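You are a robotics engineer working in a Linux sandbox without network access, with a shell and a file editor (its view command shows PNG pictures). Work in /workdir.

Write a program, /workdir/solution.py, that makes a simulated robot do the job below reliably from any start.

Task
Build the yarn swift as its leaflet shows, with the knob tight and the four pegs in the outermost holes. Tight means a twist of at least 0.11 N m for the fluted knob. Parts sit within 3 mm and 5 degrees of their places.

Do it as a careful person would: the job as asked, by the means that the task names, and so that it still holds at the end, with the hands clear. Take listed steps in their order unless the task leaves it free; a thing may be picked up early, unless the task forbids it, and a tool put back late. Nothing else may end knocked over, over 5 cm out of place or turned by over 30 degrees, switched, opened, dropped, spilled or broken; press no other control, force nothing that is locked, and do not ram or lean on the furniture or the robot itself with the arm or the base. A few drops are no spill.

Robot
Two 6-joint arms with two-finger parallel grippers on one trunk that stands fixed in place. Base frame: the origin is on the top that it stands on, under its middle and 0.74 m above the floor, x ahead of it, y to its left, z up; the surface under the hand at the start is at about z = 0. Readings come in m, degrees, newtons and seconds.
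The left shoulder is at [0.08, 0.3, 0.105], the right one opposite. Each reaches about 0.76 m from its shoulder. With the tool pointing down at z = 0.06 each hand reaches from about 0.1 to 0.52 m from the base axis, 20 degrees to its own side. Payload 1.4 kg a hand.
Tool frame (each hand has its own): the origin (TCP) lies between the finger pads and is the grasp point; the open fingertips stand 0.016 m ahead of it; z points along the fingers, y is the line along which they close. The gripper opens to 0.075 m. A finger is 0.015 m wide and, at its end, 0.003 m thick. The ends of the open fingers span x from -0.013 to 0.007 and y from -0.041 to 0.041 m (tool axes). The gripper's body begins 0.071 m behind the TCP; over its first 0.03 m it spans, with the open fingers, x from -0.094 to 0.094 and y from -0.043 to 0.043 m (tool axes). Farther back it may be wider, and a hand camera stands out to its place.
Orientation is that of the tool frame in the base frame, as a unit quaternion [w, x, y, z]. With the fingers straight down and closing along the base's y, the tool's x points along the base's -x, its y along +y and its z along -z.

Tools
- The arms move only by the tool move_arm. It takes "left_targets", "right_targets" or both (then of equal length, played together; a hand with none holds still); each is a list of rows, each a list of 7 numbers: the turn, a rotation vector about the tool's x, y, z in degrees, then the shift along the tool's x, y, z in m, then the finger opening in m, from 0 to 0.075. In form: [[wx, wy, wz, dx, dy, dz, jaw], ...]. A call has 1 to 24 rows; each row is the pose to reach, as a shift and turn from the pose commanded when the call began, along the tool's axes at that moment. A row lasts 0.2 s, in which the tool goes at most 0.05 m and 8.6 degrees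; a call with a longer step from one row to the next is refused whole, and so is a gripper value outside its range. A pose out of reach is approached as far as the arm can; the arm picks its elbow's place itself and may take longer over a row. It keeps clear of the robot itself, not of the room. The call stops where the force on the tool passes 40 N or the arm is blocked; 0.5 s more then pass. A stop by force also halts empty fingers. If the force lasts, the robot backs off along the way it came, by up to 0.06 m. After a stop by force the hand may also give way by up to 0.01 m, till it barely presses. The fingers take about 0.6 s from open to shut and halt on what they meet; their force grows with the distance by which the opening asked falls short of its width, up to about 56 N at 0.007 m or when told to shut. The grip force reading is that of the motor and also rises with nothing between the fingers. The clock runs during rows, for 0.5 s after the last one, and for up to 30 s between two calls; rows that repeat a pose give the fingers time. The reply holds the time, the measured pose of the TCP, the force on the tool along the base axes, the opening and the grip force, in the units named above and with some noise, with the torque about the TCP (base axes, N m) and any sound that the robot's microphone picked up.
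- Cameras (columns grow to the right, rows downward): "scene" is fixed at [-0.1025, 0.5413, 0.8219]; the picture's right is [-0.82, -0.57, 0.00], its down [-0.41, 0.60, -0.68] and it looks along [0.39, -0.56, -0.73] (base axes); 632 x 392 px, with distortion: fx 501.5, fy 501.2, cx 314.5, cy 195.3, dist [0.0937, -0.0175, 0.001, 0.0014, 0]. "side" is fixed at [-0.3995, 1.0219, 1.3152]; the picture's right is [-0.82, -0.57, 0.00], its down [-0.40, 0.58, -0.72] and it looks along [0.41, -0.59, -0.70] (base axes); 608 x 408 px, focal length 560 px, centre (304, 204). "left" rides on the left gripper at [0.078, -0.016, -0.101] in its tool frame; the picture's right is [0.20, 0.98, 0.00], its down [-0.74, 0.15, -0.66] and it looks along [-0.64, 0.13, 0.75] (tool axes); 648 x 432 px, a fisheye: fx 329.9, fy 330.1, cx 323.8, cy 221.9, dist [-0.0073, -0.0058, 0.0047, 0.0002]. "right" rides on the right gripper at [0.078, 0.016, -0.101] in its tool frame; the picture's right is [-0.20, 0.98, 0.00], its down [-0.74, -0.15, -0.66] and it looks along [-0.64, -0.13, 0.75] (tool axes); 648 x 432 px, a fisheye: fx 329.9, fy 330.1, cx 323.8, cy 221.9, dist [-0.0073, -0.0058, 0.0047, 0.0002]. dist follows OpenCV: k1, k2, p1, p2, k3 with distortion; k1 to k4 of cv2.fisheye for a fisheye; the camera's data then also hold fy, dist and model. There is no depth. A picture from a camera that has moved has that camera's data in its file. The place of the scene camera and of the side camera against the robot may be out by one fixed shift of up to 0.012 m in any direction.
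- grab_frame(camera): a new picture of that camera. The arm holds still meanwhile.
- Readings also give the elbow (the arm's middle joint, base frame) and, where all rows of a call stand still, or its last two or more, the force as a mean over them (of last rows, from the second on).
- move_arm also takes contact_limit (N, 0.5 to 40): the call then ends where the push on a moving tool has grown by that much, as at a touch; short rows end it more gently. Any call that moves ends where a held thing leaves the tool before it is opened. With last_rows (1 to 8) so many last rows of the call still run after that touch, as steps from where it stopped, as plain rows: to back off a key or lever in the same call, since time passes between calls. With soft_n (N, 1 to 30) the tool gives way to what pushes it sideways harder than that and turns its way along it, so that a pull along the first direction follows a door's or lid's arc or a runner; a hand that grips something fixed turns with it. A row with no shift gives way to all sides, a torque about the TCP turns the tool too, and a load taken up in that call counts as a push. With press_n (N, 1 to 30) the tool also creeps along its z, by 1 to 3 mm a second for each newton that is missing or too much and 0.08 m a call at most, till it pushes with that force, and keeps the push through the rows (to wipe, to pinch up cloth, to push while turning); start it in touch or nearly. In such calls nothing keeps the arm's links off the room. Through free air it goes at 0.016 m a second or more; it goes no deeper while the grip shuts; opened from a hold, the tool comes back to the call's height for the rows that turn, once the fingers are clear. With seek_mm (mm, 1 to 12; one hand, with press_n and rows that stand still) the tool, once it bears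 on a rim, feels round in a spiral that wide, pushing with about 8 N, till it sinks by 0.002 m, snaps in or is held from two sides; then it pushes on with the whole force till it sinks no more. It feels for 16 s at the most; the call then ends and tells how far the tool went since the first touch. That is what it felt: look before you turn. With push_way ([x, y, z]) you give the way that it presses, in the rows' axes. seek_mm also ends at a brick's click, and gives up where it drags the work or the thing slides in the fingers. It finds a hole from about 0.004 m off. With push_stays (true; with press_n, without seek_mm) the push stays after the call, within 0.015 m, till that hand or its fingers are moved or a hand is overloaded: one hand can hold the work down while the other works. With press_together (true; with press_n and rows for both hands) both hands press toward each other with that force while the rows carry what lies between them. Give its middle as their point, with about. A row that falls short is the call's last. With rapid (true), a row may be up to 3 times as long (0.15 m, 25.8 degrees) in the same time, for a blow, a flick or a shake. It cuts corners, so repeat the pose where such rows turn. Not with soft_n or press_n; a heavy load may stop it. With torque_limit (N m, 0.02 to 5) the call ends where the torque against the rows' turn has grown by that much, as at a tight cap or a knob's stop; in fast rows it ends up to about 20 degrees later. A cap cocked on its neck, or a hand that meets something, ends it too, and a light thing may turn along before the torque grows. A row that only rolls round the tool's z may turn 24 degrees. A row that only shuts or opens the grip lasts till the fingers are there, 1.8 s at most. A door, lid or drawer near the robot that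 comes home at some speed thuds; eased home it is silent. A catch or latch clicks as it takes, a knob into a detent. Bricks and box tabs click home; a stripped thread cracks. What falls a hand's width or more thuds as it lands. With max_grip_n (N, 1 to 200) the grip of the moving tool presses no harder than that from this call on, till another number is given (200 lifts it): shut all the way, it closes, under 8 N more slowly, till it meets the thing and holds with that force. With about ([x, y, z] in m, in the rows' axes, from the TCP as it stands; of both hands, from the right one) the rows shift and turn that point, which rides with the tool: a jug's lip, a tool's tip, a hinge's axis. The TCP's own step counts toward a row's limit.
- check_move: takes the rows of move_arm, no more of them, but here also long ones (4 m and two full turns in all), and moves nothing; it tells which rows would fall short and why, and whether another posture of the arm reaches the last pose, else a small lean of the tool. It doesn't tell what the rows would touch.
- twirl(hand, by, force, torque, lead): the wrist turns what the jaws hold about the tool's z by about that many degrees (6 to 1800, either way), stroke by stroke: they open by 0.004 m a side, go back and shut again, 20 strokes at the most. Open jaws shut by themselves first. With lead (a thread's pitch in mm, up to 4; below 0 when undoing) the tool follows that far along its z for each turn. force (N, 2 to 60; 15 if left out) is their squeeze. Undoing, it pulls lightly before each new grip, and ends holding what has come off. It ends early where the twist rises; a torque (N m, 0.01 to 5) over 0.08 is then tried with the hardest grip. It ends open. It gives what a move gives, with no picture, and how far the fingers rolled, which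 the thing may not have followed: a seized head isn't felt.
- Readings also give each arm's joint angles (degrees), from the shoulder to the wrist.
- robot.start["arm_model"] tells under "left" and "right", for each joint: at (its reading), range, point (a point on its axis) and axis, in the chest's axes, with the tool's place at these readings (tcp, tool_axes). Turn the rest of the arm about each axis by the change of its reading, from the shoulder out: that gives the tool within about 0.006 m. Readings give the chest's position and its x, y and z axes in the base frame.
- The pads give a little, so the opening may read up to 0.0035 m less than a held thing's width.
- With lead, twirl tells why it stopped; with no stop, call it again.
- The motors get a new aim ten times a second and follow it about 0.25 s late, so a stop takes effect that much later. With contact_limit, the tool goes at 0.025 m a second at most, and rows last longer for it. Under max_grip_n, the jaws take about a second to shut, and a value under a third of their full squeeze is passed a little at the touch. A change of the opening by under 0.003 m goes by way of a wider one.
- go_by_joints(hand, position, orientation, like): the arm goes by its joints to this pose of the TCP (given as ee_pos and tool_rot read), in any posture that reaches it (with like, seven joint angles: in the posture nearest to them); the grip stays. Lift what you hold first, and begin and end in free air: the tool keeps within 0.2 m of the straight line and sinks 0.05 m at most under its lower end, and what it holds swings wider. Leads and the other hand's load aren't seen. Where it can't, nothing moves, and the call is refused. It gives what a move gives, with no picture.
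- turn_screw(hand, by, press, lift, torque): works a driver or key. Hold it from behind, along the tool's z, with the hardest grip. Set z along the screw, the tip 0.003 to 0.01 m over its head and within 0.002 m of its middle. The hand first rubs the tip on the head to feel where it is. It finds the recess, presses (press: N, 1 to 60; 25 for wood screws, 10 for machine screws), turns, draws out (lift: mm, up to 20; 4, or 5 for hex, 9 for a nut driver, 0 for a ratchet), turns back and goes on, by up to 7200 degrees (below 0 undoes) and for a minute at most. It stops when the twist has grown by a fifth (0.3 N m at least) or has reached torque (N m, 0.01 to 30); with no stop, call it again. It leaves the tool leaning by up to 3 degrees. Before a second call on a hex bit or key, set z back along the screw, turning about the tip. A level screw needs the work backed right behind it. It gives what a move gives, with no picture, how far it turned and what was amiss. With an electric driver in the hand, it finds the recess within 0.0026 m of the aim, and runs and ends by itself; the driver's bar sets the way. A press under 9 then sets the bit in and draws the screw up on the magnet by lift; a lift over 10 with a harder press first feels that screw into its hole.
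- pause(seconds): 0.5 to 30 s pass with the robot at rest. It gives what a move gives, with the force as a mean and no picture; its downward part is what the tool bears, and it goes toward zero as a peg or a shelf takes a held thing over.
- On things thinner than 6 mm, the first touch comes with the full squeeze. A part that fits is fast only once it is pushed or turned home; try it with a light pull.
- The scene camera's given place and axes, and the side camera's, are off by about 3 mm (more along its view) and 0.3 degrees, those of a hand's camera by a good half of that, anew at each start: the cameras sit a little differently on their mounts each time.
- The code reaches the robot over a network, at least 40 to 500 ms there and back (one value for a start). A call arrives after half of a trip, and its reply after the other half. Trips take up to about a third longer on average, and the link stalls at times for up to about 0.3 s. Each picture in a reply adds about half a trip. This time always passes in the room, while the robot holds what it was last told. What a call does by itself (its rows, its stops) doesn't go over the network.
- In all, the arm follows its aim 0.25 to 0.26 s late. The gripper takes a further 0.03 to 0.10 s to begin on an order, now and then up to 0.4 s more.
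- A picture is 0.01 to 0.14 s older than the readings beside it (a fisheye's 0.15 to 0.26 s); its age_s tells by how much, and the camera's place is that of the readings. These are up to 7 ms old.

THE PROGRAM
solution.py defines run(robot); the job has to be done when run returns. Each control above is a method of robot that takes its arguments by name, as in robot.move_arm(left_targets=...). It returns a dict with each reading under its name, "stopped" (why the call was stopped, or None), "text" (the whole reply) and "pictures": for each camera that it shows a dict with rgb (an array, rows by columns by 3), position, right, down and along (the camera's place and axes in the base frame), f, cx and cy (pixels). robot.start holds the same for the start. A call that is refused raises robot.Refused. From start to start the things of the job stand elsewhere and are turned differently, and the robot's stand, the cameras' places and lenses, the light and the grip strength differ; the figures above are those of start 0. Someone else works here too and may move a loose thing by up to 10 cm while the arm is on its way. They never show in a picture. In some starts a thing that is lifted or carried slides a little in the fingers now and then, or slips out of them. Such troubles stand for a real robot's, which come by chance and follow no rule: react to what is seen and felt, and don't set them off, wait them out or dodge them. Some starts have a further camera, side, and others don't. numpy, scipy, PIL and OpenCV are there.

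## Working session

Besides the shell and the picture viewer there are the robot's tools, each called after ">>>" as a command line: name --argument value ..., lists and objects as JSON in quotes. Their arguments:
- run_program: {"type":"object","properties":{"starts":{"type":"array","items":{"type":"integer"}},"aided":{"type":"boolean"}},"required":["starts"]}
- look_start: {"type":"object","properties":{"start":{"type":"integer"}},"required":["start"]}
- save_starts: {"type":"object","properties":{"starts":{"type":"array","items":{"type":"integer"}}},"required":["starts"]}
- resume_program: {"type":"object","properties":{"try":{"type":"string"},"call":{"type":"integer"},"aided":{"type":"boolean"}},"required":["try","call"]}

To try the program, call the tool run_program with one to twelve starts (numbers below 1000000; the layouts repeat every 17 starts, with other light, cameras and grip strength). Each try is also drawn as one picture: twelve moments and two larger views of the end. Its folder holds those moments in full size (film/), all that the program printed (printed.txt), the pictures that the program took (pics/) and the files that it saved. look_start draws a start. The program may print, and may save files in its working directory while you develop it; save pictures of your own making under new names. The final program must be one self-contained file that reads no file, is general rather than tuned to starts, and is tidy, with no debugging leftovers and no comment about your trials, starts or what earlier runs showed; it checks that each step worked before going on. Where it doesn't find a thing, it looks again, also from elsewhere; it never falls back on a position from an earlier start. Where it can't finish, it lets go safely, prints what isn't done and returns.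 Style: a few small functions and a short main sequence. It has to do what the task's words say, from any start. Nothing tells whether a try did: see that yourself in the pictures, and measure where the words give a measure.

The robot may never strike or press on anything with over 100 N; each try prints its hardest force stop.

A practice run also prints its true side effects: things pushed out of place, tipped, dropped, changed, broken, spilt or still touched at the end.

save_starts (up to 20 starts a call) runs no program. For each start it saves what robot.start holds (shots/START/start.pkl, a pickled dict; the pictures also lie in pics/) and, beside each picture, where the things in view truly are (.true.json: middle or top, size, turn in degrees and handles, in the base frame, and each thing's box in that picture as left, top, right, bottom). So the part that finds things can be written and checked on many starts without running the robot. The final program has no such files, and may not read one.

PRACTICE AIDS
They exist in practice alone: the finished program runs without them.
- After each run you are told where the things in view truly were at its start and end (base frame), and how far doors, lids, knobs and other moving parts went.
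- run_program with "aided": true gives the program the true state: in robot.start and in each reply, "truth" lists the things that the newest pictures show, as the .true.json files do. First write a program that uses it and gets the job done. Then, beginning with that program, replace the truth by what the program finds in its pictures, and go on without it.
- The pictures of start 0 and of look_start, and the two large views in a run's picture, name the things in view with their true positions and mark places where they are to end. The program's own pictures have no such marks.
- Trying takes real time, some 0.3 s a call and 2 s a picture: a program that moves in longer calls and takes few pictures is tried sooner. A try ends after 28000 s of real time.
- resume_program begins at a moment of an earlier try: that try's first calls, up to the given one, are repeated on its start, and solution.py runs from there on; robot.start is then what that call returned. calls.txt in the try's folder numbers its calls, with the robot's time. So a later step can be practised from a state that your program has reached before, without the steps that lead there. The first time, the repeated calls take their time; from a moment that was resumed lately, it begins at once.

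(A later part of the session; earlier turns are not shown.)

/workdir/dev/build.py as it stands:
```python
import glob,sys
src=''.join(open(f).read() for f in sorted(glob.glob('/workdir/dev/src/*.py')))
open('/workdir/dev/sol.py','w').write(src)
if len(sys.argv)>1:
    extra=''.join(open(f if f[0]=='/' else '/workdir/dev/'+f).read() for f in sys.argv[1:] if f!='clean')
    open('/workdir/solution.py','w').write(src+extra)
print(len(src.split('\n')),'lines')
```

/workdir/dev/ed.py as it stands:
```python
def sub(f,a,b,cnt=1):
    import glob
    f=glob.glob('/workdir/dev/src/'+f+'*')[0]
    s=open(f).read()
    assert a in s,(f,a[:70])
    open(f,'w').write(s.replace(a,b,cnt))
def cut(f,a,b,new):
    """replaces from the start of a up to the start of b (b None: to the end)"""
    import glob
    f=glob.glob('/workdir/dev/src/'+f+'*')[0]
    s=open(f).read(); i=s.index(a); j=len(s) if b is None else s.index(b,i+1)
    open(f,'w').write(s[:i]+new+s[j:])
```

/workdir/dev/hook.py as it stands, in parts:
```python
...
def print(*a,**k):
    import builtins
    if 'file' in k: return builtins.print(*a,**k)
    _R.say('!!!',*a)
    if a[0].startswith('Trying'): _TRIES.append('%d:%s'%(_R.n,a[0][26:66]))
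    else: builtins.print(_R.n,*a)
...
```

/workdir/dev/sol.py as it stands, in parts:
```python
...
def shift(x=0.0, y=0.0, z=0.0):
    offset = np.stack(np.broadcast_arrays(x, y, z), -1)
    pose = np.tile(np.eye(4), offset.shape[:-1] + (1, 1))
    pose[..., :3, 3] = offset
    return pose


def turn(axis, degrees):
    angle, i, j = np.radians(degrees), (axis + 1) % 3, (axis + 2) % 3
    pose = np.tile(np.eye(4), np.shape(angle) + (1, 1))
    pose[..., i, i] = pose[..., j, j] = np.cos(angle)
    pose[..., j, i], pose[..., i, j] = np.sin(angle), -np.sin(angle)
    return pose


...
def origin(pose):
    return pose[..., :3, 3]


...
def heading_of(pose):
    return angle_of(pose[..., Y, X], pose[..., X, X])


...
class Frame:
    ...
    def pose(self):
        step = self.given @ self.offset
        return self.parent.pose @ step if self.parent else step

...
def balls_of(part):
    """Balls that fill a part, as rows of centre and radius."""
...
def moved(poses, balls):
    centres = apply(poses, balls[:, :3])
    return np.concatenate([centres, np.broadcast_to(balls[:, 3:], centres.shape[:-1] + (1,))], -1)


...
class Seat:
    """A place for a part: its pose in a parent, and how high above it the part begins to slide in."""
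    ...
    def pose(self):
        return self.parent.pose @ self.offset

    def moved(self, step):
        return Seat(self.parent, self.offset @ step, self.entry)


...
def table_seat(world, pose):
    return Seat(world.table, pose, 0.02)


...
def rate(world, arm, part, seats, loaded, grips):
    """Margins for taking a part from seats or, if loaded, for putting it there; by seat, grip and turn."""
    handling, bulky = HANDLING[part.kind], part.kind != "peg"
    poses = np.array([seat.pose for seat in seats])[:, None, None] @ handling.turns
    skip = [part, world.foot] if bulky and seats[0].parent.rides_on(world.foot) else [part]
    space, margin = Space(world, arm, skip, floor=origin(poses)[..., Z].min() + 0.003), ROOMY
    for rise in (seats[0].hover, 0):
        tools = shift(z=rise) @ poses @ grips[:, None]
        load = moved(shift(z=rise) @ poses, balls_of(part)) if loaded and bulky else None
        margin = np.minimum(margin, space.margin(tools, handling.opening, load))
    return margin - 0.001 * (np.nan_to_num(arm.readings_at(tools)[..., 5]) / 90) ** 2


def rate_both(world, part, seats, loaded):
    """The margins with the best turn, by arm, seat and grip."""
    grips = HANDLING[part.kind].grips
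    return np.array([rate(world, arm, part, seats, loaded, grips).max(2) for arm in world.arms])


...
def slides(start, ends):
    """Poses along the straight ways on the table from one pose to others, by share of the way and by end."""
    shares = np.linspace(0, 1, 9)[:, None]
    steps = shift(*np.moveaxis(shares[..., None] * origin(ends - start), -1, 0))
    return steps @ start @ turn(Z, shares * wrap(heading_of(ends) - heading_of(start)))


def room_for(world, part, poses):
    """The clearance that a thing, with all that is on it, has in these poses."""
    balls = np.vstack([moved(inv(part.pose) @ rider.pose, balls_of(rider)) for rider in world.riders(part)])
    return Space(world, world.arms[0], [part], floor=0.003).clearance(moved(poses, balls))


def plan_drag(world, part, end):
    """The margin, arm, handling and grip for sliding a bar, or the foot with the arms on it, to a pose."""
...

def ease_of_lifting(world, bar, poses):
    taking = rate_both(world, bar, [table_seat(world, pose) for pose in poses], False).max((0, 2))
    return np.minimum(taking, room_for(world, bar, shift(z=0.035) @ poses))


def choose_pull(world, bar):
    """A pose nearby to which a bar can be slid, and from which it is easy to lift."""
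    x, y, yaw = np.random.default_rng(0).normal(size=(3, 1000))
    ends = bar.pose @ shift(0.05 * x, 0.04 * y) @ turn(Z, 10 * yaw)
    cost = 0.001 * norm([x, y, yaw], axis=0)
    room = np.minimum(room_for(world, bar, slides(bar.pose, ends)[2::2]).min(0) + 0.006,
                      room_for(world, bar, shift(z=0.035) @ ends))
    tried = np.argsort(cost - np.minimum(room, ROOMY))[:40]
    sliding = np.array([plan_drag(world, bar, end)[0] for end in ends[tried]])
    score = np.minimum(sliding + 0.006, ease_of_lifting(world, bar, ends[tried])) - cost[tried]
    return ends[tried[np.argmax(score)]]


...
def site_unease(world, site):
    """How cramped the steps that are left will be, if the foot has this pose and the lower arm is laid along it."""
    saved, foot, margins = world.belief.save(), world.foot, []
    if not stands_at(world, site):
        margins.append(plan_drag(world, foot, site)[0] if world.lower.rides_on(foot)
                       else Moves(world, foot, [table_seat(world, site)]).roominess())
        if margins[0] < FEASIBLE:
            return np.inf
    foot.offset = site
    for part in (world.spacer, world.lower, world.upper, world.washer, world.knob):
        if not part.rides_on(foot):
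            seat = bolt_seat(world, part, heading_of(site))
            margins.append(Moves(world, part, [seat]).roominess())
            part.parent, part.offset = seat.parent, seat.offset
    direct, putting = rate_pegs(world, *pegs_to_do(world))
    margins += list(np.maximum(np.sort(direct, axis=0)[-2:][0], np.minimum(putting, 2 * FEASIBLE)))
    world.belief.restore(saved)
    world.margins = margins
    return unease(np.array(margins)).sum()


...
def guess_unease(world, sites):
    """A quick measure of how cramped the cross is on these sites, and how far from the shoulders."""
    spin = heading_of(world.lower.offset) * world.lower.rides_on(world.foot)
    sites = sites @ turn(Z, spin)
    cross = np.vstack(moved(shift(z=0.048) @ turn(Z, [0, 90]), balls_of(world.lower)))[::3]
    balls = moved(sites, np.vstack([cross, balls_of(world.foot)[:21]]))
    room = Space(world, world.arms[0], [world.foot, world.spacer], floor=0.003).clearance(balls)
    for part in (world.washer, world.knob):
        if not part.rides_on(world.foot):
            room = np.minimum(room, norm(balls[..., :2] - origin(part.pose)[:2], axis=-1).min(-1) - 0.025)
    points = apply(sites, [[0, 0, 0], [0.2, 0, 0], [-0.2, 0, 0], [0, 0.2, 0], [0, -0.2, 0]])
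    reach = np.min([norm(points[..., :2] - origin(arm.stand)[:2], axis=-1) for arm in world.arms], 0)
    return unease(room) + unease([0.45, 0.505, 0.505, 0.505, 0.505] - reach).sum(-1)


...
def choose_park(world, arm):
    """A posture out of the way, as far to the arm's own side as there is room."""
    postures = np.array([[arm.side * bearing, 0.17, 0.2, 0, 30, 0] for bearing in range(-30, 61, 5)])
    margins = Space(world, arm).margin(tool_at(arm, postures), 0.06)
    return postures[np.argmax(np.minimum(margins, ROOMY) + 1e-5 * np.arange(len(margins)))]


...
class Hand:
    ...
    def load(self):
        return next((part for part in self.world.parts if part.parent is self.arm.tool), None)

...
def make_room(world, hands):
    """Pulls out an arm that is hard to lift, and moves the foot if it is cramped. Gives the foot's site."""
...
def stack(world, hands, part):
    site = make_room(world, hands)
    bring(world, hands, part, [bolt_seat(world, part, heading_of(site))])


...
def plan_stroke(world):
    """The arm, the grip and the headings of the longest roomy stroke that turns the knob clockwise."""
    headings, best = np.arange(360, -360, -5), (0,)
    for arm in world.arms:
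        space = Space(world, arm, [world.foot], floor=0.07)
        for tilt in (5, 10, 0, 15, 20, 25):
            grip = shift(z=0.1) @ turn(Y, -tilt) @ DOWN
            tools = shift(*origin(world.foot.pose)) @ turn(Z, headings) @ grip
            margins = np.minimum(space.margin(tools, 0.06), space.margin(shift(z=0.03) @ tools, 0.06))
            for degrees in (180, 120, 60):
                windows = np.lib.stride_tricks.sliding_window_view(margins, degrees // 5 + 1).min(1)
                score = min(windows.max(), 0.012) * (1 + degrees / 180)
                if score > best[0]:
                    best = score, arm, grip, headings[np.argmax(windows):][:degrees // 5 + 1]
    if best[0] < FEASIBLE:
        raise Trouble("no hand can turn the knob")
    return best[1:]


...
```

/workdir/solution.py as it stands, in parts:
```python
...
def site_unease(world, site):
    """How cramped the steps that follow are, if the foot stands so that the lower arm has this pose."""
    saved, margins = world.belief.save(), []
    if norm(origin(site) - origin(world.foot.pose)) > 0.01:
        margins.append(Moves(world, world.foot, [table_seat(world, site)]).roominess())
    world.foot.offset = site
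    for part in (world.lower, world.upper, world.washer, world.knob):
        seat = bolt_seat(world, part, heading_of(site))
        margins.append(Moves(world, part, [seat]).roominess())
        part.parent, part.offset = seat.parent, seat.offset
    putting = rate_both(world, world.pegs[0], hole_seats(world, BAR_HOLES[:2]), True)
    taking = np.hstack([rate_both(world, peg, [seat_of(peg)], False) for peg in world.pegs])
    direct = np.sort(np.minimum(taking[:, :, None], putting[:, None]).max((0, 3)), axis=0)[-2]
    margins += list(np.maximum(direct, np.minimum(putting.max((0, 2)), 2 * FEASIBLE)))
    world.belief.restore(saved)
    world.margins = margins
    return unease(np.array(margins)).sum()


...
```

```bash
cd /workdir/dev; export OMP_NUM_THREADS=1 OPENBLAS_NUM_THREADS=1; python - <<'E'
from ed import *
sub('50','''        load = moved(shift(z=rise) @ poses, balls_of(part)) if loaded and bulky else None
''','''        load = moved(shift(z=rise) @ poses, balls_of(part)) if bulky and (loaded or rise) else None
''')
cut('50','def ease_of_lifting','def choose_pull','''def ease_of_lifting(world, bar, poses):
    return rate_both(world, bar, [table_seat(world, pose) for pose in poses], False).max((0, 2))


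''')
sub('50','''    return Seat(world.table, pose, 0.02)''','''    return Seat(world.table, pose, 0.024)''')
sub('50','for part in (world.spacer, world.lower, world.upper, world.washer, world.knob):','for part in (world.lower, world.upper, world.washer, world.knob):')
sub('50','[world.foot, world.spacer], floor','[world.foot], floor')
sub('70','''    site = make_room(world, hands)
''','''    site = world.foot.pose if part is world.spacer else make_room(world, hands)
''')
E
python build.py; cat > t_l5.py <<'E'
from off import *
import sol
W=pickle.load(open(f'/tmp/w5.pkl','rb')); bar=W.lower
for a in W.arms: a.park=choose_park(W,a); print(origin(a.base.pose))
print(origin(bar.pose),heading_of(bar.pose))
for yaw in (-10,-5,0,5,10):
  print('yaw',yaw)
  for x in (0,0.02,0.04,0.06,0.09):
    ends=bar.pose@shift(x,np.array([0.04,0,-0.02,-0.03,-0.04,-0.05]))@turn(Z,yaw)
    r=room_for(W,bar,slides(bar.pose,ends)[2:]).min(0); h=room_for(W,bar,shift(z=0.035)@ends); e=ease_of_lifting(W,bar,ends); d=[plan_drag(W,bar,q)[0] for q in ends]
    print(x,'  '.join('%3d %3d %3d %3d |'%tuple(1000*np.array(t)) for t in zip(r,d,h,e)))
E
python t_l5.py
```

```text
1902 lines
[0.0466 0.3018 0.1002]
[ 0.0537 -0.3023  0.1026]
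[0.1379 0.2393 0.    ] 44.64923945897108
yaw -10
0 -29 -29 -24 -14 |  -29 -29 -17 -18 |  -24 -24  -2  -2 |  -21 -21   7   3 |  -21 -21   1   0 |  -18 -18  -5  -6 |
0.02 -29 -29 -26 -15 |  -27 -27 -20 -14 |  -24 -24  -5  -5 |  -24 -24   3   3 |  -21 -21   1   0 |  -18 -18 -14 -14 |
0.04 -29 -29 -30 -30 |  -26 -26 -20 -19 |  -26 -26  -8  -8 |  -24 -24   0   0 |  -21 -21  -4  -4 |  -21 -21 -18 -18 |
0.06 -26 -26 -33 -29 |  -26 -26 -20 -16 |  -26 -26 -10 -10 |  -24 -24  -2  -2 |  -21 -21   1   0 |  -18 -18 -14 -14 |
0.09 -29 -29 -37 -36 |  -29 -29 -21 -20 |  -26 -26 -15 -15 |  -24 -24  -8  -8 |  -21 -21   0   0 |  -18 -19  -5  -6 |
yaw -5
0 -29 -29 -20 -20 |  -29 -29 -21 -15 |  -29 -29  -1  -1 |  -26 -26   8   5 |  -24 -24   2   2 |  -21 -21  -3  -4 |
0.02 -27 -27 -22 -22 |  -29 -29 -24 -17 |  -27 -27  -1  -1 |  -26 -26   9   9 |  -24 -24  15   7 |  -24 -24   9   5 |
0.04 -26 -26 -23 -18 |  -27 -27 -24 -20 |  -26 -26  -4  -4 |  -26 -26   6   6 |  -26 -26  15  15 |  -24 -24   4   3 |
0.06 -26 -26 -25 -17 |  -29 -29 -24 -16 |  -29 -29  -4  -4 |  -26 -26   4   4 |  -26 -26  15  15 |  -21 -21   4   3 |
0.09 -26 -26 -27 -19 |  -29 -29 -24 -20 |  -27 -27  -5  -6 |  -26 -26   4   4 |  -24 -24  12  12 |  -21 -21   9   9 |
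yaw 0
0 -24 -24 -20 -20 |  -24 -24 -24 -18 |  -29 -29 -18 -18 |  -26 -26  -5  -6 |  -29 -29  -7  -4 |  -26 -26  -9  -6 |
0.02 -24 -24 -20 -16 |  -26 -26 -24 -19 |  -26 -26 -18 -18 |  -26 -26  -5  -6 |  -27 -27   4   3 |  -26 -26   8   8 |
0.04 -24 -24 -20 -19 |  -26 -26 -24 -20 |  -29 -29 -18 -14 |  -26 -26  -5  -6 |  -26 -26   4   3 |  -26 -26  12   8 |
0.06 -24 -24 -20 -14 |  -26 -26 -24 -14 |  -26 -26 -18 -16 |  -26 -26  -5  -6 |  -29 -29   4   4 |  -26 -26  12   7 |
0.09 -22 -22 -20 -20 |  -26 -26 -24 -17 |  -27 -27 -21 -17 |  -29 -29  -5  -6 |  -27 -27   1   0 |  -26 -26  12   7 |
yaw 5
0 -21 -21 -20 -19 |  -29 -29 -18 -17 |  -24 -24 -24 -19 |  -29 -29 -24 -16 |  -29 -29 -18 -17 |  -26 -26  -9  -6 |
0.02 -21 -21 -20 -16 |  -27 -27 -18 -18 |  -24 -24 -24 -14 |  -29 -29 -24 -18 |  -26 -26 -18 -14 |  -27 -27  -5  -6 |
0.04 -21 -21 -20 -20 |  -26 -26 -18 -14 |  -26 -26 -24 -20 |  -27 -27 -24 -20 |  -29 -29 -14 -14 |  -26 -26  -1  -1 |
0.06 -21 -21 -20 -17 |  -29 -29 -21 -15 |  -26 -26 -24 -16 |  -29 -29 -24 -15 |  -27 -27 -14 -14 |  -26 -26  -1  -1 |
0.09 -21 -21 -20 -20 |  -29 -29 -25 -16 |  -29 -29 -24 -14 |  -27 -27 -21 -18 |  -29 -29  -5  -6 |  -26 -26   1   0 |
yaw 10
0 -15 -15 -20 -20 |  -24 -24  -2   0 |  -29 -29 -18 -17 |  -29 -29 -24 -15 |  -24 -24 -24 -17 |  -29 -29 -24 -18 |
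0.02 -15 -15 -20 -15 |  -22 -22  -1  -1 |  -27 -27 -18 -15 |  -29 -29 -24 -20 |  -26 -26 -24 -19 |  -26 -26 -21 -15 |
0.04 -15 -15 -20 -17 |  -26 -26  -5  -6 |  -29 -29 -24 -17 |  -26 -26 -24 -13 |  -29 -29 -24 -16 |  -29 -29 -21 -20 |
0.06 -15 -15 -20 -17 |  -26 -26  -5  -6 |  -29 -29 -24 -15 |  -26 -26 -24 -20 |  -26 -26 -24 -18 |  -26 -26 -18 -18 |
0.09 -15 -15 -14 -14 |  -26 -26 -15 -14 |  -29 -29 -24 -20 |  -26 -26 -24 -17 |  -29 -29 -21 -17 |  -29 -29  -5  -6 |
```

```bash
cd /workdir/dev; ls; wc -l src/*; cat src/10_geometry.py
```

```text
ba0.py
ba7.pkl
base.py
build.py
cal7.txt
col.py
ed.py
em0.py
exp.py
exp_body.py
exp_catch.py
exp_step.py
fing.py
fit0.py
geo.py
hook.py
kin0.py
lay.py
mask_left.npy
mask_right.npy
mkstate.py
mont.py
off.py
poses7.pkl
replay.py
resume.py
sol.py
src
t1.py
t2.py
t_al.py
t_det.py
t_dry.py
t_ev.py
t_fr.py
t_fr2.py
t_gl.py
t_ins.py
t_l5.py
t_lf.py
t_miss.py
t_mv.py
t_osc.py
t_osc2.py
t_peg.py
t_peg2.py
t_peg3.py
t_pl.py
t_px.py
t_room.py
t_rooms.py
t_sag.py
t_seq.py
t_show.py
t_sl.py
t_z.py
tr.sh
versions
vis.py
  233 src/10_geometry.py
  149 src/20_filter.py
  226 src/30_vision.py
  235 src/40_search.py
  494 src/50_plan.py
  225 src/60_motion.py
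  339 src/70_job.py
 1901 total
"""Builds the yarn swift: spacer, crossed arms, washer and knob on the bolt, then the four pegs.

One Kalman filter holds the errors of both robot arms and the poses of all parts. It is fed by
fitting the outlines of the parts to the pictures of the hand cameras. Grips and paths are chosen
against that model, and every step is looked at before the next one begins.
Lengths are in metres, angles in degrees, and poses are 4 x 4 matrices.
"""
from itertools import compress
from operator import itemgetter

import cv2
import numpy as np
from numpy.linalg import inv, norm
from scipy.optimize import linear_sum_assignment
from scipy.spatial.transform import Rotation


class Trouble(Exception):
    """A step did not go as planned."""


# ---------------------------------------------------------------- poses and arm kinematics

X, Y, Z = range(3)


def shift(x=0.0, y=0.0, z=0.0):
    offset = np.stack(np.broadcast_arrays(x, y, z), -1)
    pose = np.tile(np.eye(4), offset.shape[:-1] + (1, 1))
    pose[..., :3, 3] = offset
    return pose


def turn(axis, degrees):
    angle, i, j = np.radians(degrees), (axis + 1) % 3, (axis + 2) % 3
    pose = np.tile(np.eye(4), np.shape(angle) + (1, 1))
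    pose[..., i, i] = pose[..., j, j] = np.cos(angle)
    pose[..., j, i], pose[..., i, j] = np.sin(angle), -np.sin(angle)
    return pose


def apply(pose, points):
    return np.asarray(points) @ np.swapaxes(pose[..., :3, :3], -1, -2) + pose[..., None, :3, 3]


def origin(pose):
    return pose[..., :3, 3]


def pose_of(position, axes):
    pose = shift(*position)
    pose[:3, :3] = axes
    return pose


def from_twist(twist):
    return pose_of(twist[:3], Rotation.from_rotvec(twist[3:], degrees=True).as_matrix())


def to_twist(pose):
    return np.r_[origin(pose), Rotation.from_matrix(pose[:3, :3]).as_rotvec(degrees=True)]


def adjoint(pose):
    """Maps a small twist in the axes of a pose to the axes of its parent."""
    axes, matrix = pose[:3, :3], np.zeros((6, 6))
    matrix[:3, :3] = matrix[3:, 3:] = axes
    matrix[:3, 3:] = np.radians(np.cross(origin(pose), axes.T).T)
    return matrix


def angle_of(y, x):
    return np.degrees(np.arctan2(y, x))


def heading_of(pose):
    return angle_of(pose[..., Y, X], pose[..., X, X])


def laid_flat(pose):
    return shift(*origin(pose)[:2]) @ turn(Z, heading_of(pose))


def wrap(degrees):
    return (degrees + 180) % 360 - 180


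def ramp(value, zero, one):
    return np.clip((value - zero) / (one - zero), 0, 1)


DOWN = turn(Y, 180)
LINKS = [(np.eye(4), Z), (shift(0.02), Y), (shift(z=0.264) @ turn(Y, -90), Y),
         (shift(0.245, 0, 0.06) @ turn(Y, -90), Y), (shift(z=-0.074), X), (DOWN, Z)]
FLANGE = shift(0.044, 0, 0.1662)
JOINT_LOW = np.array([-148, -88, 28, -88, -88, -118])
JOINT_HIGH = np.array([148, 118, 175, 88, 88, 118])


def link_poses(joints):
    """The poses of the six links and of the tool, seen from the shoulder."""
    poses = [np.eye(4)]
    for k, (link, axis) in enumerate(LINKS):
        poses.append(poses[-1] @ link @ turn(axis, joints[..., k]))
    return poses[1:] + [poses[-1] @ FLANGE]


def joints_for(tool):
    """The joint angles for a tool pose seen from the shoulder; NaN where it is too far."""
    wrist = origin(tool @ inv(FLANGE))
    yaw = angle_of(wrist[..., 1], wrist[..., 0])
    axes = turn(Z, -yaw) @ tool
    pitch = angle_of(-axes[..., 0, 2], -axes[..., 2, 2])
    swing = np.degrees(np.arcsin(np.clip(axes[..., 1, 2], -1, 1)))
    roll = angle_of(axes[..., 1, 0], axes[..., 1, 1])
    out = np.hypot(wrist[..., 0], wrist[..., 1]) - 0.02 + 0.074 * np.sin(np.radians(pitch))
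    up = wrist[..., 2] + 0.074 * np.cos(np.radians(pitch))
    upper, fore = 0.264, np.hypot(0.245, 0.06)
    cosine = (out ** 2 + up ** 2 - upper ** 2 - fore ** 2) / (2 * upper * fore)
    bend = np.arccos(np.where(abs(cosine) <= 1, cosine, np.nan))
    shoulder = angle_of(out, up) - angle_of(fore * np.sin(bend), upper + fore * np.cos(bend))
    elbow = np.degrees(bend) + angle_of(0.06, 0.245)
    return np.stack([yaw, shoulder, elbow, pitch + 180 - shoulder - elbow, swing, roll], -1)


# ---------------------------------------------------------------- shapes of the parts

def ring(radius, count, height=0.0):
    angle = (np.arange(count) + 0.5) * 2 * np.pi / count
    return np.stack([radius * np.cos(angle), radius * np.sin(angle), np.full(count, height)], 1)


def densify(polygon, step=0.001):
    closed = np.vstack([polygon, polygon[:1]])
    along = np.r_[0, np.cumsum(norm(np.diff(closed, axis=0), axis=1))]
    stops = np.arange(0, along[-1], step)
    return np.stack([np.interp(stops, along, closed[:, k]) for k in range(3)], 1)


class Solid:
    """A box with rounded upright corners and rounded edges: a bar, a drum or a ball."""

    def __init__(self, colour, length, width, bottom, top, corner, edge=0.0, lobes=None):
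        self.colour, self.corner, self.edge = colour, corner, edge
        self.middle = np.array([0, 0, (bottom + top) / 2])
        self.half = np.array([length, width, top - bottom]) / 2
        self.core = self.half - [corner, corner, edge]
        level = ring(1, 96)
        plan = np.sign(level) * self.core + (corner - edge) * level
        if lobes is not None:
            centres = ring(corner - lobes, 6)
            plan = centres[np.argmax(level @ centres.T, 1)] + (lobes - edge) * level
        rise = np.radians(np.r_[-90:0:15, -1, 1, 15:91:15])[:, None, None]
        height = (np.sign(rise) * self.core[Z] + edge * np.sin(rise)) * [0, 0, 1]
        self.vertices = (self.middle + plan + edge * np.cos(rise) * level + height).reshape(-1, 3)

    def distance(self, points):
        x, y, z = np.moveaxis(abs(points - self.middle) - self.core, -1, 0)
        flat = np.hypot(np.maximum(x, 0), np.maximum(y, 0)) + np.minimum(np.maximum(x, y), 0)
        flat -= self.corner - self.edge
        inside = np.minimum(np.maximum(flat, z), 0)
        return np.hypot(np.maximum(flat, 0), np.maximum(z, 0)) + inside - self.edge

    def depth(self, eye, rays):
        """How far the rays go till they meet this solid; infinite where they miss it."""
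        along = rays @ (self.middle - eye)
        near = np.flatnonzero(norm(eye + along[:, None] * rays - self.middle, axis=1) < norm(self.half))
        depth, gone = np.full(len(rays), np.inf), np.maximum(along[near] - norm(self.half), 0)
        for _ in range(12 if len(near) else 0):
            gap = self.distance(eye + gone[:, None] * rays[near])
            gone = gone + gap
            depth[near] = np.where(gap < 0.001, gone, np.inf)
        return depth

    def outline(self, eye):
        ahead = self.middle + np.clip(eye - self.middle, -self.half, self.half) - eye + 1e-9
        right = np.cross(ahead, [0.48, 0.6, 0.64])
        seen = (self.vertices - eye) @ np.array([right, np.cross(ahead, right) / norm(ahead), ahead]).T
        hull = cv2.convexHull(np.float32(1000 * seen[:, :2] / seen[:, 2:]), returnPoints=False)
        return densify(self.vertices[hull[:, 0]])


class Hole:
    """The rim of a hole in a top face or in the floor of a notch; with a depth, what is seen through the hole."""

    def __init__(self, colour, radius, x, height, depth=0.0, notch=0.0):
        self.colour, self.radius, self.depth, self.notch = colour, radius, depth, notch
        self.middle, self.rim = np.array([x, 0, height]), ring(radius, 64)

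    def outline(self, eye):
        def sight_lines_at(height):
            return eye + (points - eye) * ((height - eye[Z]) / (points[:, Z] - eye[Z]))[:, None]

        eye = eye - self.middle
        wall_seen = self.rim @ eye < self.radius ** 2
        points = self.rim - np.outer(wall_seen, [0, 0, self.depth])
        seen = norm(sight_lines_at(np.where(wall_seen, 0, -self.depth))[:, :2], axis=1) < 1.001 * self.radius
        seen &= abs(sight_lines_at(self.notch)[:, X]) < BAR_WIDTH / 2
        return self.middle + points[seen & (eye[Z] > 0.37 * norm(eye))]


def drum(colour, radius, bottom, top, edge=0.0, lobes=None):
    return Solid(colour, 2 * radius, 2 * radius, bottom, top, radius, edge, lobes)


def turned(colour, *profile):
    """A convex piece from the lathe, given by pairs of radius and height in mm."""
    radii, heights = np.array(profile).T / 1000
    solid = drum(colour, radii.max(), heights.min(), heights.max(), np.ptp(radii))
    solid.vertices = np.vstack([ring(radius, 96, height) for radius, height in zip(radii, heights)])
    return solid


def bar_shapes(notch):
    holes = [Hole("light wood", 0.0052, x, 0.02) for x in BAR_HOLES]
    return [Solid("light wood", 0.44, BAR_WIDTH, 0, 0.02, 0.008, 0.0015),
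            Hole("light wood", 0.0052, 0, 0.02 - notch, notch=notch)] + holes


BAR_WIDTH, BAR_HOLES = 0.0337, (0.2, -0.2, 0.16, -0.16, 0.12, -0.12)
BLOCK_HOLES = (-0.0675, -0.0225, 0.0225, 0.0675)
BOLT_TOP = 0.09
SHAPES = {
    "foot": [drum("dark wood", 0.08, 0, 0.026, 0.008), drum(None, 0.005, 0.026, BOLT_TOP)],
    "lower arm": bar_shapes(0.01),
    "upper arm": bar_shapes(0.0),
    "block": [Solid("light wood", 0.19, 0.05, 0, 0.024, 0.004, 0.002)],
    "spacer": [drum("black", 0.0238, 0, 0.022, 0.0005)],
    "washer": [drum("white", 0.0186, 0, 0.008, 0.001), Hole("white", 0.0055, 0, 0.0075, 0.007)],
    "knob": [drum("red", 0.018, 0.007, 0.026, 0.002, lobes=0.004), drum("red", 0.0097, 0, 0.007)],
    "peg": [turned("dark wood", (7.95, 15), (6.8, 107)), turned("dark wood", (4.2, 0), (4.85, 1.5), (4.85, 15)),
            turned("dark wood", (6.8, 107), (10.4, 113.3), (10.4, 118.3), (6.1, 125))],
}
```

```bash
cd /workdir/dev; cat src/20_filter.py src/30_vision.py
```

```text
# ---------------------------------------------------------------- what is known about the poses

def spread(x=0.0, y=0.0, z=0.0, rx=0.0, ry=0.0, rz=0.0):
    """Standard deviations of a pose along and about its own axes, given in mm and degrees."""
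    return np.array([x / 1000, y / 1000, z / 1000, rx, ry, rz])


class Belief:
    """An error-state Kalman filter over a tree of frames."""

    SIZE = 6 * 32

    def __init__(self):
        self.frames, self.covariance = [], np.zeros((self.SIZE, self.SIZE))

    def save(self):
        return self.covariance.copy(), [(frame.parent, frame.offset) for frame in self.frames]

    def restore(self, saved, correction=None):
        self.covariance = saved[0].copy()
        for frame, (parent, offset) in zip(self.frames, saved[1]):
            frame.parent, frame.offset = parent, offset
            if correction is not None and correction[frame.rows].any():
                frame.offset = offset @ from_twist(correction[frame.rows])

    def posterior(self, information):
        covariance = np.linalg.solve(np.eye(self.SIZE) + self.covariance @ information, self.covariance)
        return (covariance + covariance.T) / 2

    def observe(self, frame, reference, pose, deviation):
        """Takes in that the frame has this pose in the reference; a deviation of 0 leaves it open."""
        weight = np.where(deviation > 0, 1 / np.maximum(deviation, 1e-9) ** 2, 0)
        rows = inv(adjoint(frame.pose)) @ (frame.jacobian() - reference.jacobian())
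        miss = to_twist(inv(frame.pose) @ reference.pose @ pose)
        self.covariance = self.posterior(rows.T * weight @ rows)
        self.restore(self.save(), self.covariance @ (rows.T * weight @ miss))


class Frame:
    """A pose in the tree: that of its parent, then a given step, then an uncertain offset."""

    def __init__(self, belief, parent, given=np.eye(4), deviation=spread()):
        self.belief, self.given = belief, given
        self.rows = slice(6 * len(belief.frames), 6 * len(belief.frames) + 6)
        belief.frames.append(self)
        self.reset(parent, np.eye(4), deviation)

    @property
    def pose(self):
        step = self.given @ self.offset
        return self.parent.pose @ step if self.parent else step

    def jacobian(self):
        matrix = self.parent.jacobian() if self.parent else np.zeros((6, Belief.SIZE))
        matrix[:, self.rows] = adjoint(self.pose)
        return matrix

    def rides_on(self, other):
        return self is other or (self.parent is not None and self.parent.rides_on(other))

    def reset(self, parent, offset, deviation):
        self.parent, self.offset = parent, offset
        self.loosen(deviation, keep=0.0)

    def loosen(self, deviation, keep=1.0):
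        covariance = self.belief.covariance
        covariance[self.rows] *= keep
        covariance[:, self.rows] *= keep
        covariance[self.rows, self.rows] += np.diag(deviation ** 2)

    def jostle(self, deviation):
        """Like loosen, but along and about the axes of the parent."""
        change = inv(adjoint(self.offset)) * deviation
        self.belief.covariance[self.rows, self.rows] += change @ change.T

    def attach(self, parent):
        """Changes the parent and keeps the pose and all that is known about it."""
        change = np.eye(Belief.SIZE)
        change[self.rows] = inv(adjoint(self.pose)) @ (self.jacobian() - parent.jacobian())
        self.belief.covariance = change @ self.belief.covariance @ change.T
        self.offset, self.parent = inv(parent.pose) @ self.pose, parent


class Part(Frame):
    """A part of the kit. It has no parent as long as its place is not known."""

    def __init__(self, belief, kind):
        super().__init__(belief, None)
        self.become(kind)

    def become(self, kind):
        self.kind, self.shapes = kind, SHAPES[kind]
        self.solids = [shape for shape in self.shapes if isinstance(shape, Solid)]
        self.is_long = self.solids[0].half[X] > self.solids[0].half[Y]


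class Arm:
    """The model of one robot arm, with the errors of its base, its joints and its camera."""

    PLAY = spread(0.7, 0.7, 0.7, 0.2, 0.2, 0.2)

    def __init__(self, table, name, start):
        belief, self.name, self.side = table.belief, name, 1 if name == "left" else -1
        self.stand = shift(0.06, 0.3 * self.side, 0.105)
        self.park = np.array([0, 0.17, 0.2, 0, 30, 0])
        self.base = link = Frame(belief, table, self.stand, spread(13, 6, 7, 0.5, 1, 0.4))
        self.links = []
        for (_, axis), error in zip(LINKS, (0.5, 0.7, 0.8, 3, 2, 2.5)):
            link = Frame(belief, link, deviation=error * np.eye(6)[3 + axis])
            self.links.append(link)
        self.tool = Frame(belief, link, FLANGE, self.PLAY)
        tool = self.read_tool(start)
        self.mount = inv(tool) @ camera_pose(start["pictures"][name])
        self.camera = Frame(belief, self.tool, self.mount, spread(1.5, 1.5, 1.5, 0.25, 0.25, 0.25))
        self.joints = joints_for(inv(self.stand) @ tool)
        self.note(tool)
        belief.observe(self.tool, table, tool, spread(4, 4, 4))

    def read_tool(self, reply):
        w, x, y, z = reply[self.name + "_tool_rot"]
        return pose_of(reply[self.name + "_ee_pos"], Rotation.from_quat([x, y, z, w]).as_matrix())

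    def note(self, read_tool):
        self.latest = read_tool
        self.take(read_tool)

    def take(self, read_tool):
        """Follows a reading. The farther the arm has gone, the less is known of its play."""
        joints = joints_for(inv(self.stand) @ read_tool)
        keep = 0.99 * np.exp(-norm(joints - self.joints) / 25)
        self.joints = joints
        for frame, (link, axis), angle in zip(self.links, LINKS, joints):
            frame.given = link @ turn(axis, angle)
        self.tool.offset = from_twist(keep * to_twist(self.tool.offset))
        self.tool.loosen(np.sqrt(1 - keep ** 2) * self.PLAY, keep)

    def errors(self):
        return np.array([to_twist(frame.offset)[3 + axis] for frame, (_, axis) in zip(self.links, LINKS)])

    def readings_at(self, tools):
        """What the joints read when the tool truly has these poses."""
        return joints_for(inv(self.base.pose) @ tools @ inv(self.tool.offset)) - self.errors()


def camera_pose(picture):
    axes = np.array([picture["right"], picture["down"], picture["along"]]).T
    return pose_of(picture["position"], Rotation.from_matrix(axes).as_matrix())


# ---------------------------------------------------------------- pictures

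BLEED = 0.6  # pixels by which blur carries an edge to its dark side, for each unit of contrast
FINGER = np.array([[6, 0, 16], [-7, 0, 16], [6, 3, 16], [-7, 3, 16], [6, 0, -66], [6, 30, -50],
                   [6, 30, -66], [-55, 0, -52], [-55, 30, -66], [-55, 0, -66]]) / 1000


def sample(image, pixels):
    pixels = np.float32(pixels)
    return cv2.remap(image, pixels[..., 0], pixels[..., 1], cv2.INTER_LINEAR)


def likeness(colour, tones):
    """How well pixels fit a colour. Tones are red - green, green - blue and green, as logarithms
    and with those of the table taken off."""
    red, yellow, light = np.moveaxis(tones, -1, 0)
    warm = red + yellow
    if colour == "table":
        return ramp(abs(warm), 0.14, 0.07) * ramp(light, -1.0, -0.7)
    if colour == "black":
        return ramp(light, -0.5, -0.8) * ramp(warm, 0.55, 0.4)
    if colour == "white":
        return (ramp(light, -1.3, -0.9) + ramp(light, -0.35, 0)) / 2 * ramp(warm, 0.06, 0.14) * ramp(warm, 0.55, 0.4)
    if colour == "red":
        return ramp(red - yellow, 0.3, 0.6)
    wood = ramp(warm, 0.3, 0.5) * ramp(red - yellow, 0.5, 0.3)
    return wood * (ramp(light, -1.3, -0.8) if colour == "light wood" else ramp(light, -0.1, -0.45))


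class View:
    """A picture of a hand camera."""

    def __init__(self, arm, picture, jaw, earlier=None):
        self.arm, self.read_tool = arm, arm.latest
        self.focal, self.centre = [picture["f"], picture["fy"]], [picture["cx"], picture["cy"]]
        self.distortion = np.r_[picture["dist"][::-1], 1]
        rgb = cv2.GaussianBlur(np.float32(picture["rgb"]), (0, 0), 0.7)
        self.clear = self.clear_area(rgb, jaw)
        self.glare = cv2.dilate(np.uint8(rgb[..., 1] > 238), np.ones((11, 11))) > 0
        red, green, blue = np.moveaxis(np.log(rgb + 8), -1, 0)
        tones = np.stack([red - green, green - blue, green], -1)
        self.table = self.table_tone(tones, earlier)
        self.tones = tones - self.table

    def pixels(self, points):
        """Projects points that are given in the camera's axes."""
        radius = np.hypot(points[..., 0], points[..., 1]) + 1e-12
        angle = np.arctan2(radius, points[..., 2])
        scale = angle * np.polyval(self.distortion, np.minimum(angle, 1.4) ** 2) / radius
        return points[..., :2] * scale[..., None] * self.focal + self.centre

    def clear_area(self, rgb, jaw):
        """Where neither the gripper nor the rim of the lens is in the way."""
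        height, width = rgb.shape[:2]
        rows, columns = np.mgrid[:height, :width]
        clear = np.uint8(np.hypot(columns - self.centre[0], rows - self.centre[1]) < 0.54 * width)
        clear[int(0.75 * height):, int(0.17 * width):int(0.83 * width)] = 0
        for side in (1, -1):
            finger = (FINGER + [0, jaw / 2, 0]) * [1, side, 1]
            corners = self.pixels(apply(inv(self.arm.mount @ self.arm.camera.offset), finger))
            cv2.fillConvexPoly(clear, cv2.convexHull(np.int32(corners)), 0)
        return np.float32(cv2.erode(clear, np.ones((11, 11)), borderValue=0))

    def table_tone(self, tones, earlier):
        """The table is the bluest large surface. Its hue stays, its brightness follows the exposure."""
        tones = cv2.blur(tones, (5, 5))[::4, ::4][self.clear[::4, ::4] > 0]
        tones = tones[tones[:, 2] > np.log(60)]
        warm = tones[:, 0] + tones[:, 1]
        if earlier is None:
            return np.median(tones[warm < np.percentile(warm, 8) + 0.1], 0)
        table = tones[abs(warm - earlier[0] - earlier[1]) < 0.06]
        return np.float32([*earlier[:2], np.median(table[:, 2])]) if len(table) > 300 else earlier

    def recall(self):
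        """Sets the arm's model to the moment of this picture and gives the camera's pose."""
        self.arm.take(self.read_tool)
        return self.arm.camera.pose


class Trace:
    """The visible points of one outline, and where the picture has edges near them."""

    def __init__(self, view, camera, part, shape, points):
        self.view, self.part, self.shape = view, part, shape
        pixels = view.pixels(apply(inv(camera), points))
        tangent = np.roll(pixels, -1, 0) - np.roll(pixels, 1, 0)
        length = norm(tangent, axis=1) + 1e-9
        self.points, self.pixels = points, pixels
        self.normals = tangent[:, ::-1] * [1, -1] / length[:, None]
        spaced = np.diff(np.cumsum(length) // 6, prepend=-1) > 0
        self.select(spaced & (sample(view.clear, pixels[None])[0] > 0.99))

    def select(self, chosen):
        self.points, self.pixels, self.normals = self.points[chosen], self.pixels[chosen], self.normals[chosen]

    def linearise(self, camera):
        """How each point moves across the outline, in pixels, with a twist of its part."""
        nudged = self.view.pixels(apply(inv(camera), self.points + 1e-5 * np.eye(3)[:, None]))
        slope = np.einsum("kni,ni->nk", nudged - self.pixels, self.normals) / 1e-5
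        self.slopes = np.hstack([slope, np.radians(np.cross(self.points, slope))])
        self.jacobian = self.part.jacobian() - self.view.arm.camera.jacobian()

    def search(self, covariance, widest, narrowing):
        """Finds the best edge across the outline at each point, within what the belief allows."""
        doubt = np.einsum("ni,ij,nj->n", self.slopes, self.jacobian @ covariance @ self.jacobian.T, self.slopes)
        self.window = np.clip(narrowing * np.minimum(2 * np.sqrt(abs(doubt)), widest), 1.5, None)
        steps = np.arange(-4 - int(1.5 * self.window.max()), 5 + int(1.5 * self.window.max()))
        across = self.pixels[:, None] + steps[:, None] * self.normals[:, None]
        sideways = self.normals[:, None, ::-1] * [1, -1]
        tones = sum(sample(self.view.tones, across + k * sideways) for k in (-1, 0, 1)) / 3
        contrast = norm((tones[:, 2:] - tones[:, :-2]) * [2, 2, 0.7], axis=2)
        fit = likeness(self.shape.colour, tones)
        strength = contrast[:, 1:-1] * fit[:, :-4] * (1 - 0.6 * fit[:, 4:])
        strength *= (contrast[:, 1:-1] >= contrast[:, :-2]) & (contrast[:, 1:-1] >= contrast[:, 2:])
        strength *= sample(self.view.clear, across[:, 2:-2])
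        best = np.argmax(np.sqrt(strength) * np.exp(-0.3 * (steps[2:-2] / self.window[:, None]) ** 2), 1)
        each = np.arange(len(best))
        before, peak, after = (contrast[each, best + k] for k in range(3))
        between = 0.5 * (before - after) / np.minimum(before - 2 * peak + after, -1e-6)
        bleed = BLEED * (tones[each, best + 4, 2] - tones[each, best, 2])
        self.misses = steps[best + 2] + np.clip(between, -0.5, 0.5) + bleed
        self.found = strength[each, best] > 0.09

    def evidence(self, step):
        """Information matrix and vector, with outliers and a common widening of the outline left out."""
        rest = self.misses - self.slopes @ (self.jacobian @ step)
        weight = self.found / (1 + (rest / (0.45 * self.window)) ** 2)
        weight /= (0.3 * self.window) ** 2 * max(1, len(rest) / 25)
        rows = np.hstack([self.slopes, self.misses[:, None]])
        mean = weight @ rows
        sums = rows.T * weight @ rows - np.outer(mean, mean) / (weight.sum() + 1 / 0.5 ** 2)
        return self.jacobian.T @ sums[:6, :6] @ self.jacobian, self.jacobian.T @ sums[:6, 6]

    def agrees(self):
        """Which points lie on an edge. The round, shadowed rim of the foot is less sharp than the others."""
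        return self.found & (abs(self.misses) < (2.6 if self.part.kind == "foot" else 1.5))


def visible_traces(view, parts, others):
    """The outlines of the parts, less what is hidden or lies before something of the same colour."""
    camera, traces = view.arm.camera.pose, []
    for part in parts:
        pose = part.pose
        outlines = [(shape, shape.outline(origin(inv(pose) @ camera))) for shape in part.shapes if shape.colour]
        traces += [Trace(view, camera, part, shape, apply(pose, points)) for shape, points in outlines if len(points)]
    traces = [trace for trace in traces if len(trace.points)]
    if not traces:
        return []
    rays = np.vstack([trace.points for trace in traces]) - origin(camera)
    reach = norm(rays, axis=1)
    owner = np.repeat(np.arange(len(traces)), [len(trace.points) for trace in traces])
    visible = reach < 0.75
    for part in others:
        seen = inv(part.pose)
        for solid in part.solids:
            depth = solid.depth(origin(seen @ camera), rays / reach[:, None] @ seen[:3, :3].T)
            itself = [t.part is part and (t.shape is solid or isinstance(t.shape, Hole)) for t in traces]
            alike = [t.shape.colour == solid.colour and isinstance(t.shape, Solid) for t in traces]
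            limit = np.where(np.array(alike)[owner], 10, reach - 0.003)
            visible &= np.array(itself)[owner] | (depth > limit)
    for k, trace in enumerate(traces):
        trace.select(visible[owner == k])
    return [trace for trace in traces if len(trace.points) >= 4]


def fit_outlines(belief, view, parts, others, widest):
    """Corrects the belief till the outlines of the parts lie on the edges of the picture."""
    saved, correction, narrowing, fine_rounds = belief.save(), np.zeros(Belief.SIZE), 1.0, 0
    covariance, traces = belief.covariance, []
    while fine_rounds < 2:
        traces, step = visible_traces(view, parts, others), np.zeros(Belief.SIZE)
        if not traces:
            break
        for trace in traces:
            trace.linearise(view.arm.camera.pose)
            trace.search(belief.covariance, widest, narrowing)
        for _ in range(3):
            matrix, vector = map(sum, zip(*(trace.evidence(step) for trace in traces)))
            covariance = belief.posterior(matrix)
            step = covariance @ (vector + matrix @ correction) - correction
        correction += step
        belief.restore(saved, correction)
        narrowing *= 0.6
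        fine_rounds += max(trace.window.max() for trace in traces) <= 2
    belief.covariance = covariance
    return traces


def support(traces, longest=40):
    """How much of the outlines lies on edges, and how much should; long outlines count less."""
    weights = np.array([min(len(trace.points), longest) for trace in traces])
    return np.array([weights @ [trace.agrees().mean() for trace in traces], weights.sum()])


def share(traces):
    agreeing, expected = support(traces)
    return agreeing / max(expected, 1)


def of_part(traces, part):
    return [trace for trace in traces if trace.part is part]


def doubtful(traces, least):
    return [part for part in {trace.part for trace in traces} if share(of_part(traces, part)) < least]


def digest(belief, view, parts, others):
    """Takes in a picture and gives the traces. Parts that are not where they should be have no say."""
    view.recall()
    before, fits = belief.save(), []
    for widest in (4, 40):
        belief.restore(before)
        traces = fit_outlines(belief, view, parts, others, widest)
        fits.append((support(traces)[0] - widest / 20, widest, traces, belief.save()))
        if not doubtful(traces, 0.7):
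            break
    _, widest, traces, after = max(fits, key=itemgetter(0))
    astray = doubtful(traces, 0.45)
    belief.restore(before if astray else after)
    if astray:
        traces = [trace for trace in traces if trace.part in astray]
        traces += fit_outlines(belief, view, [part for part in parts if part not in astray], others, widest)
    return traces
```

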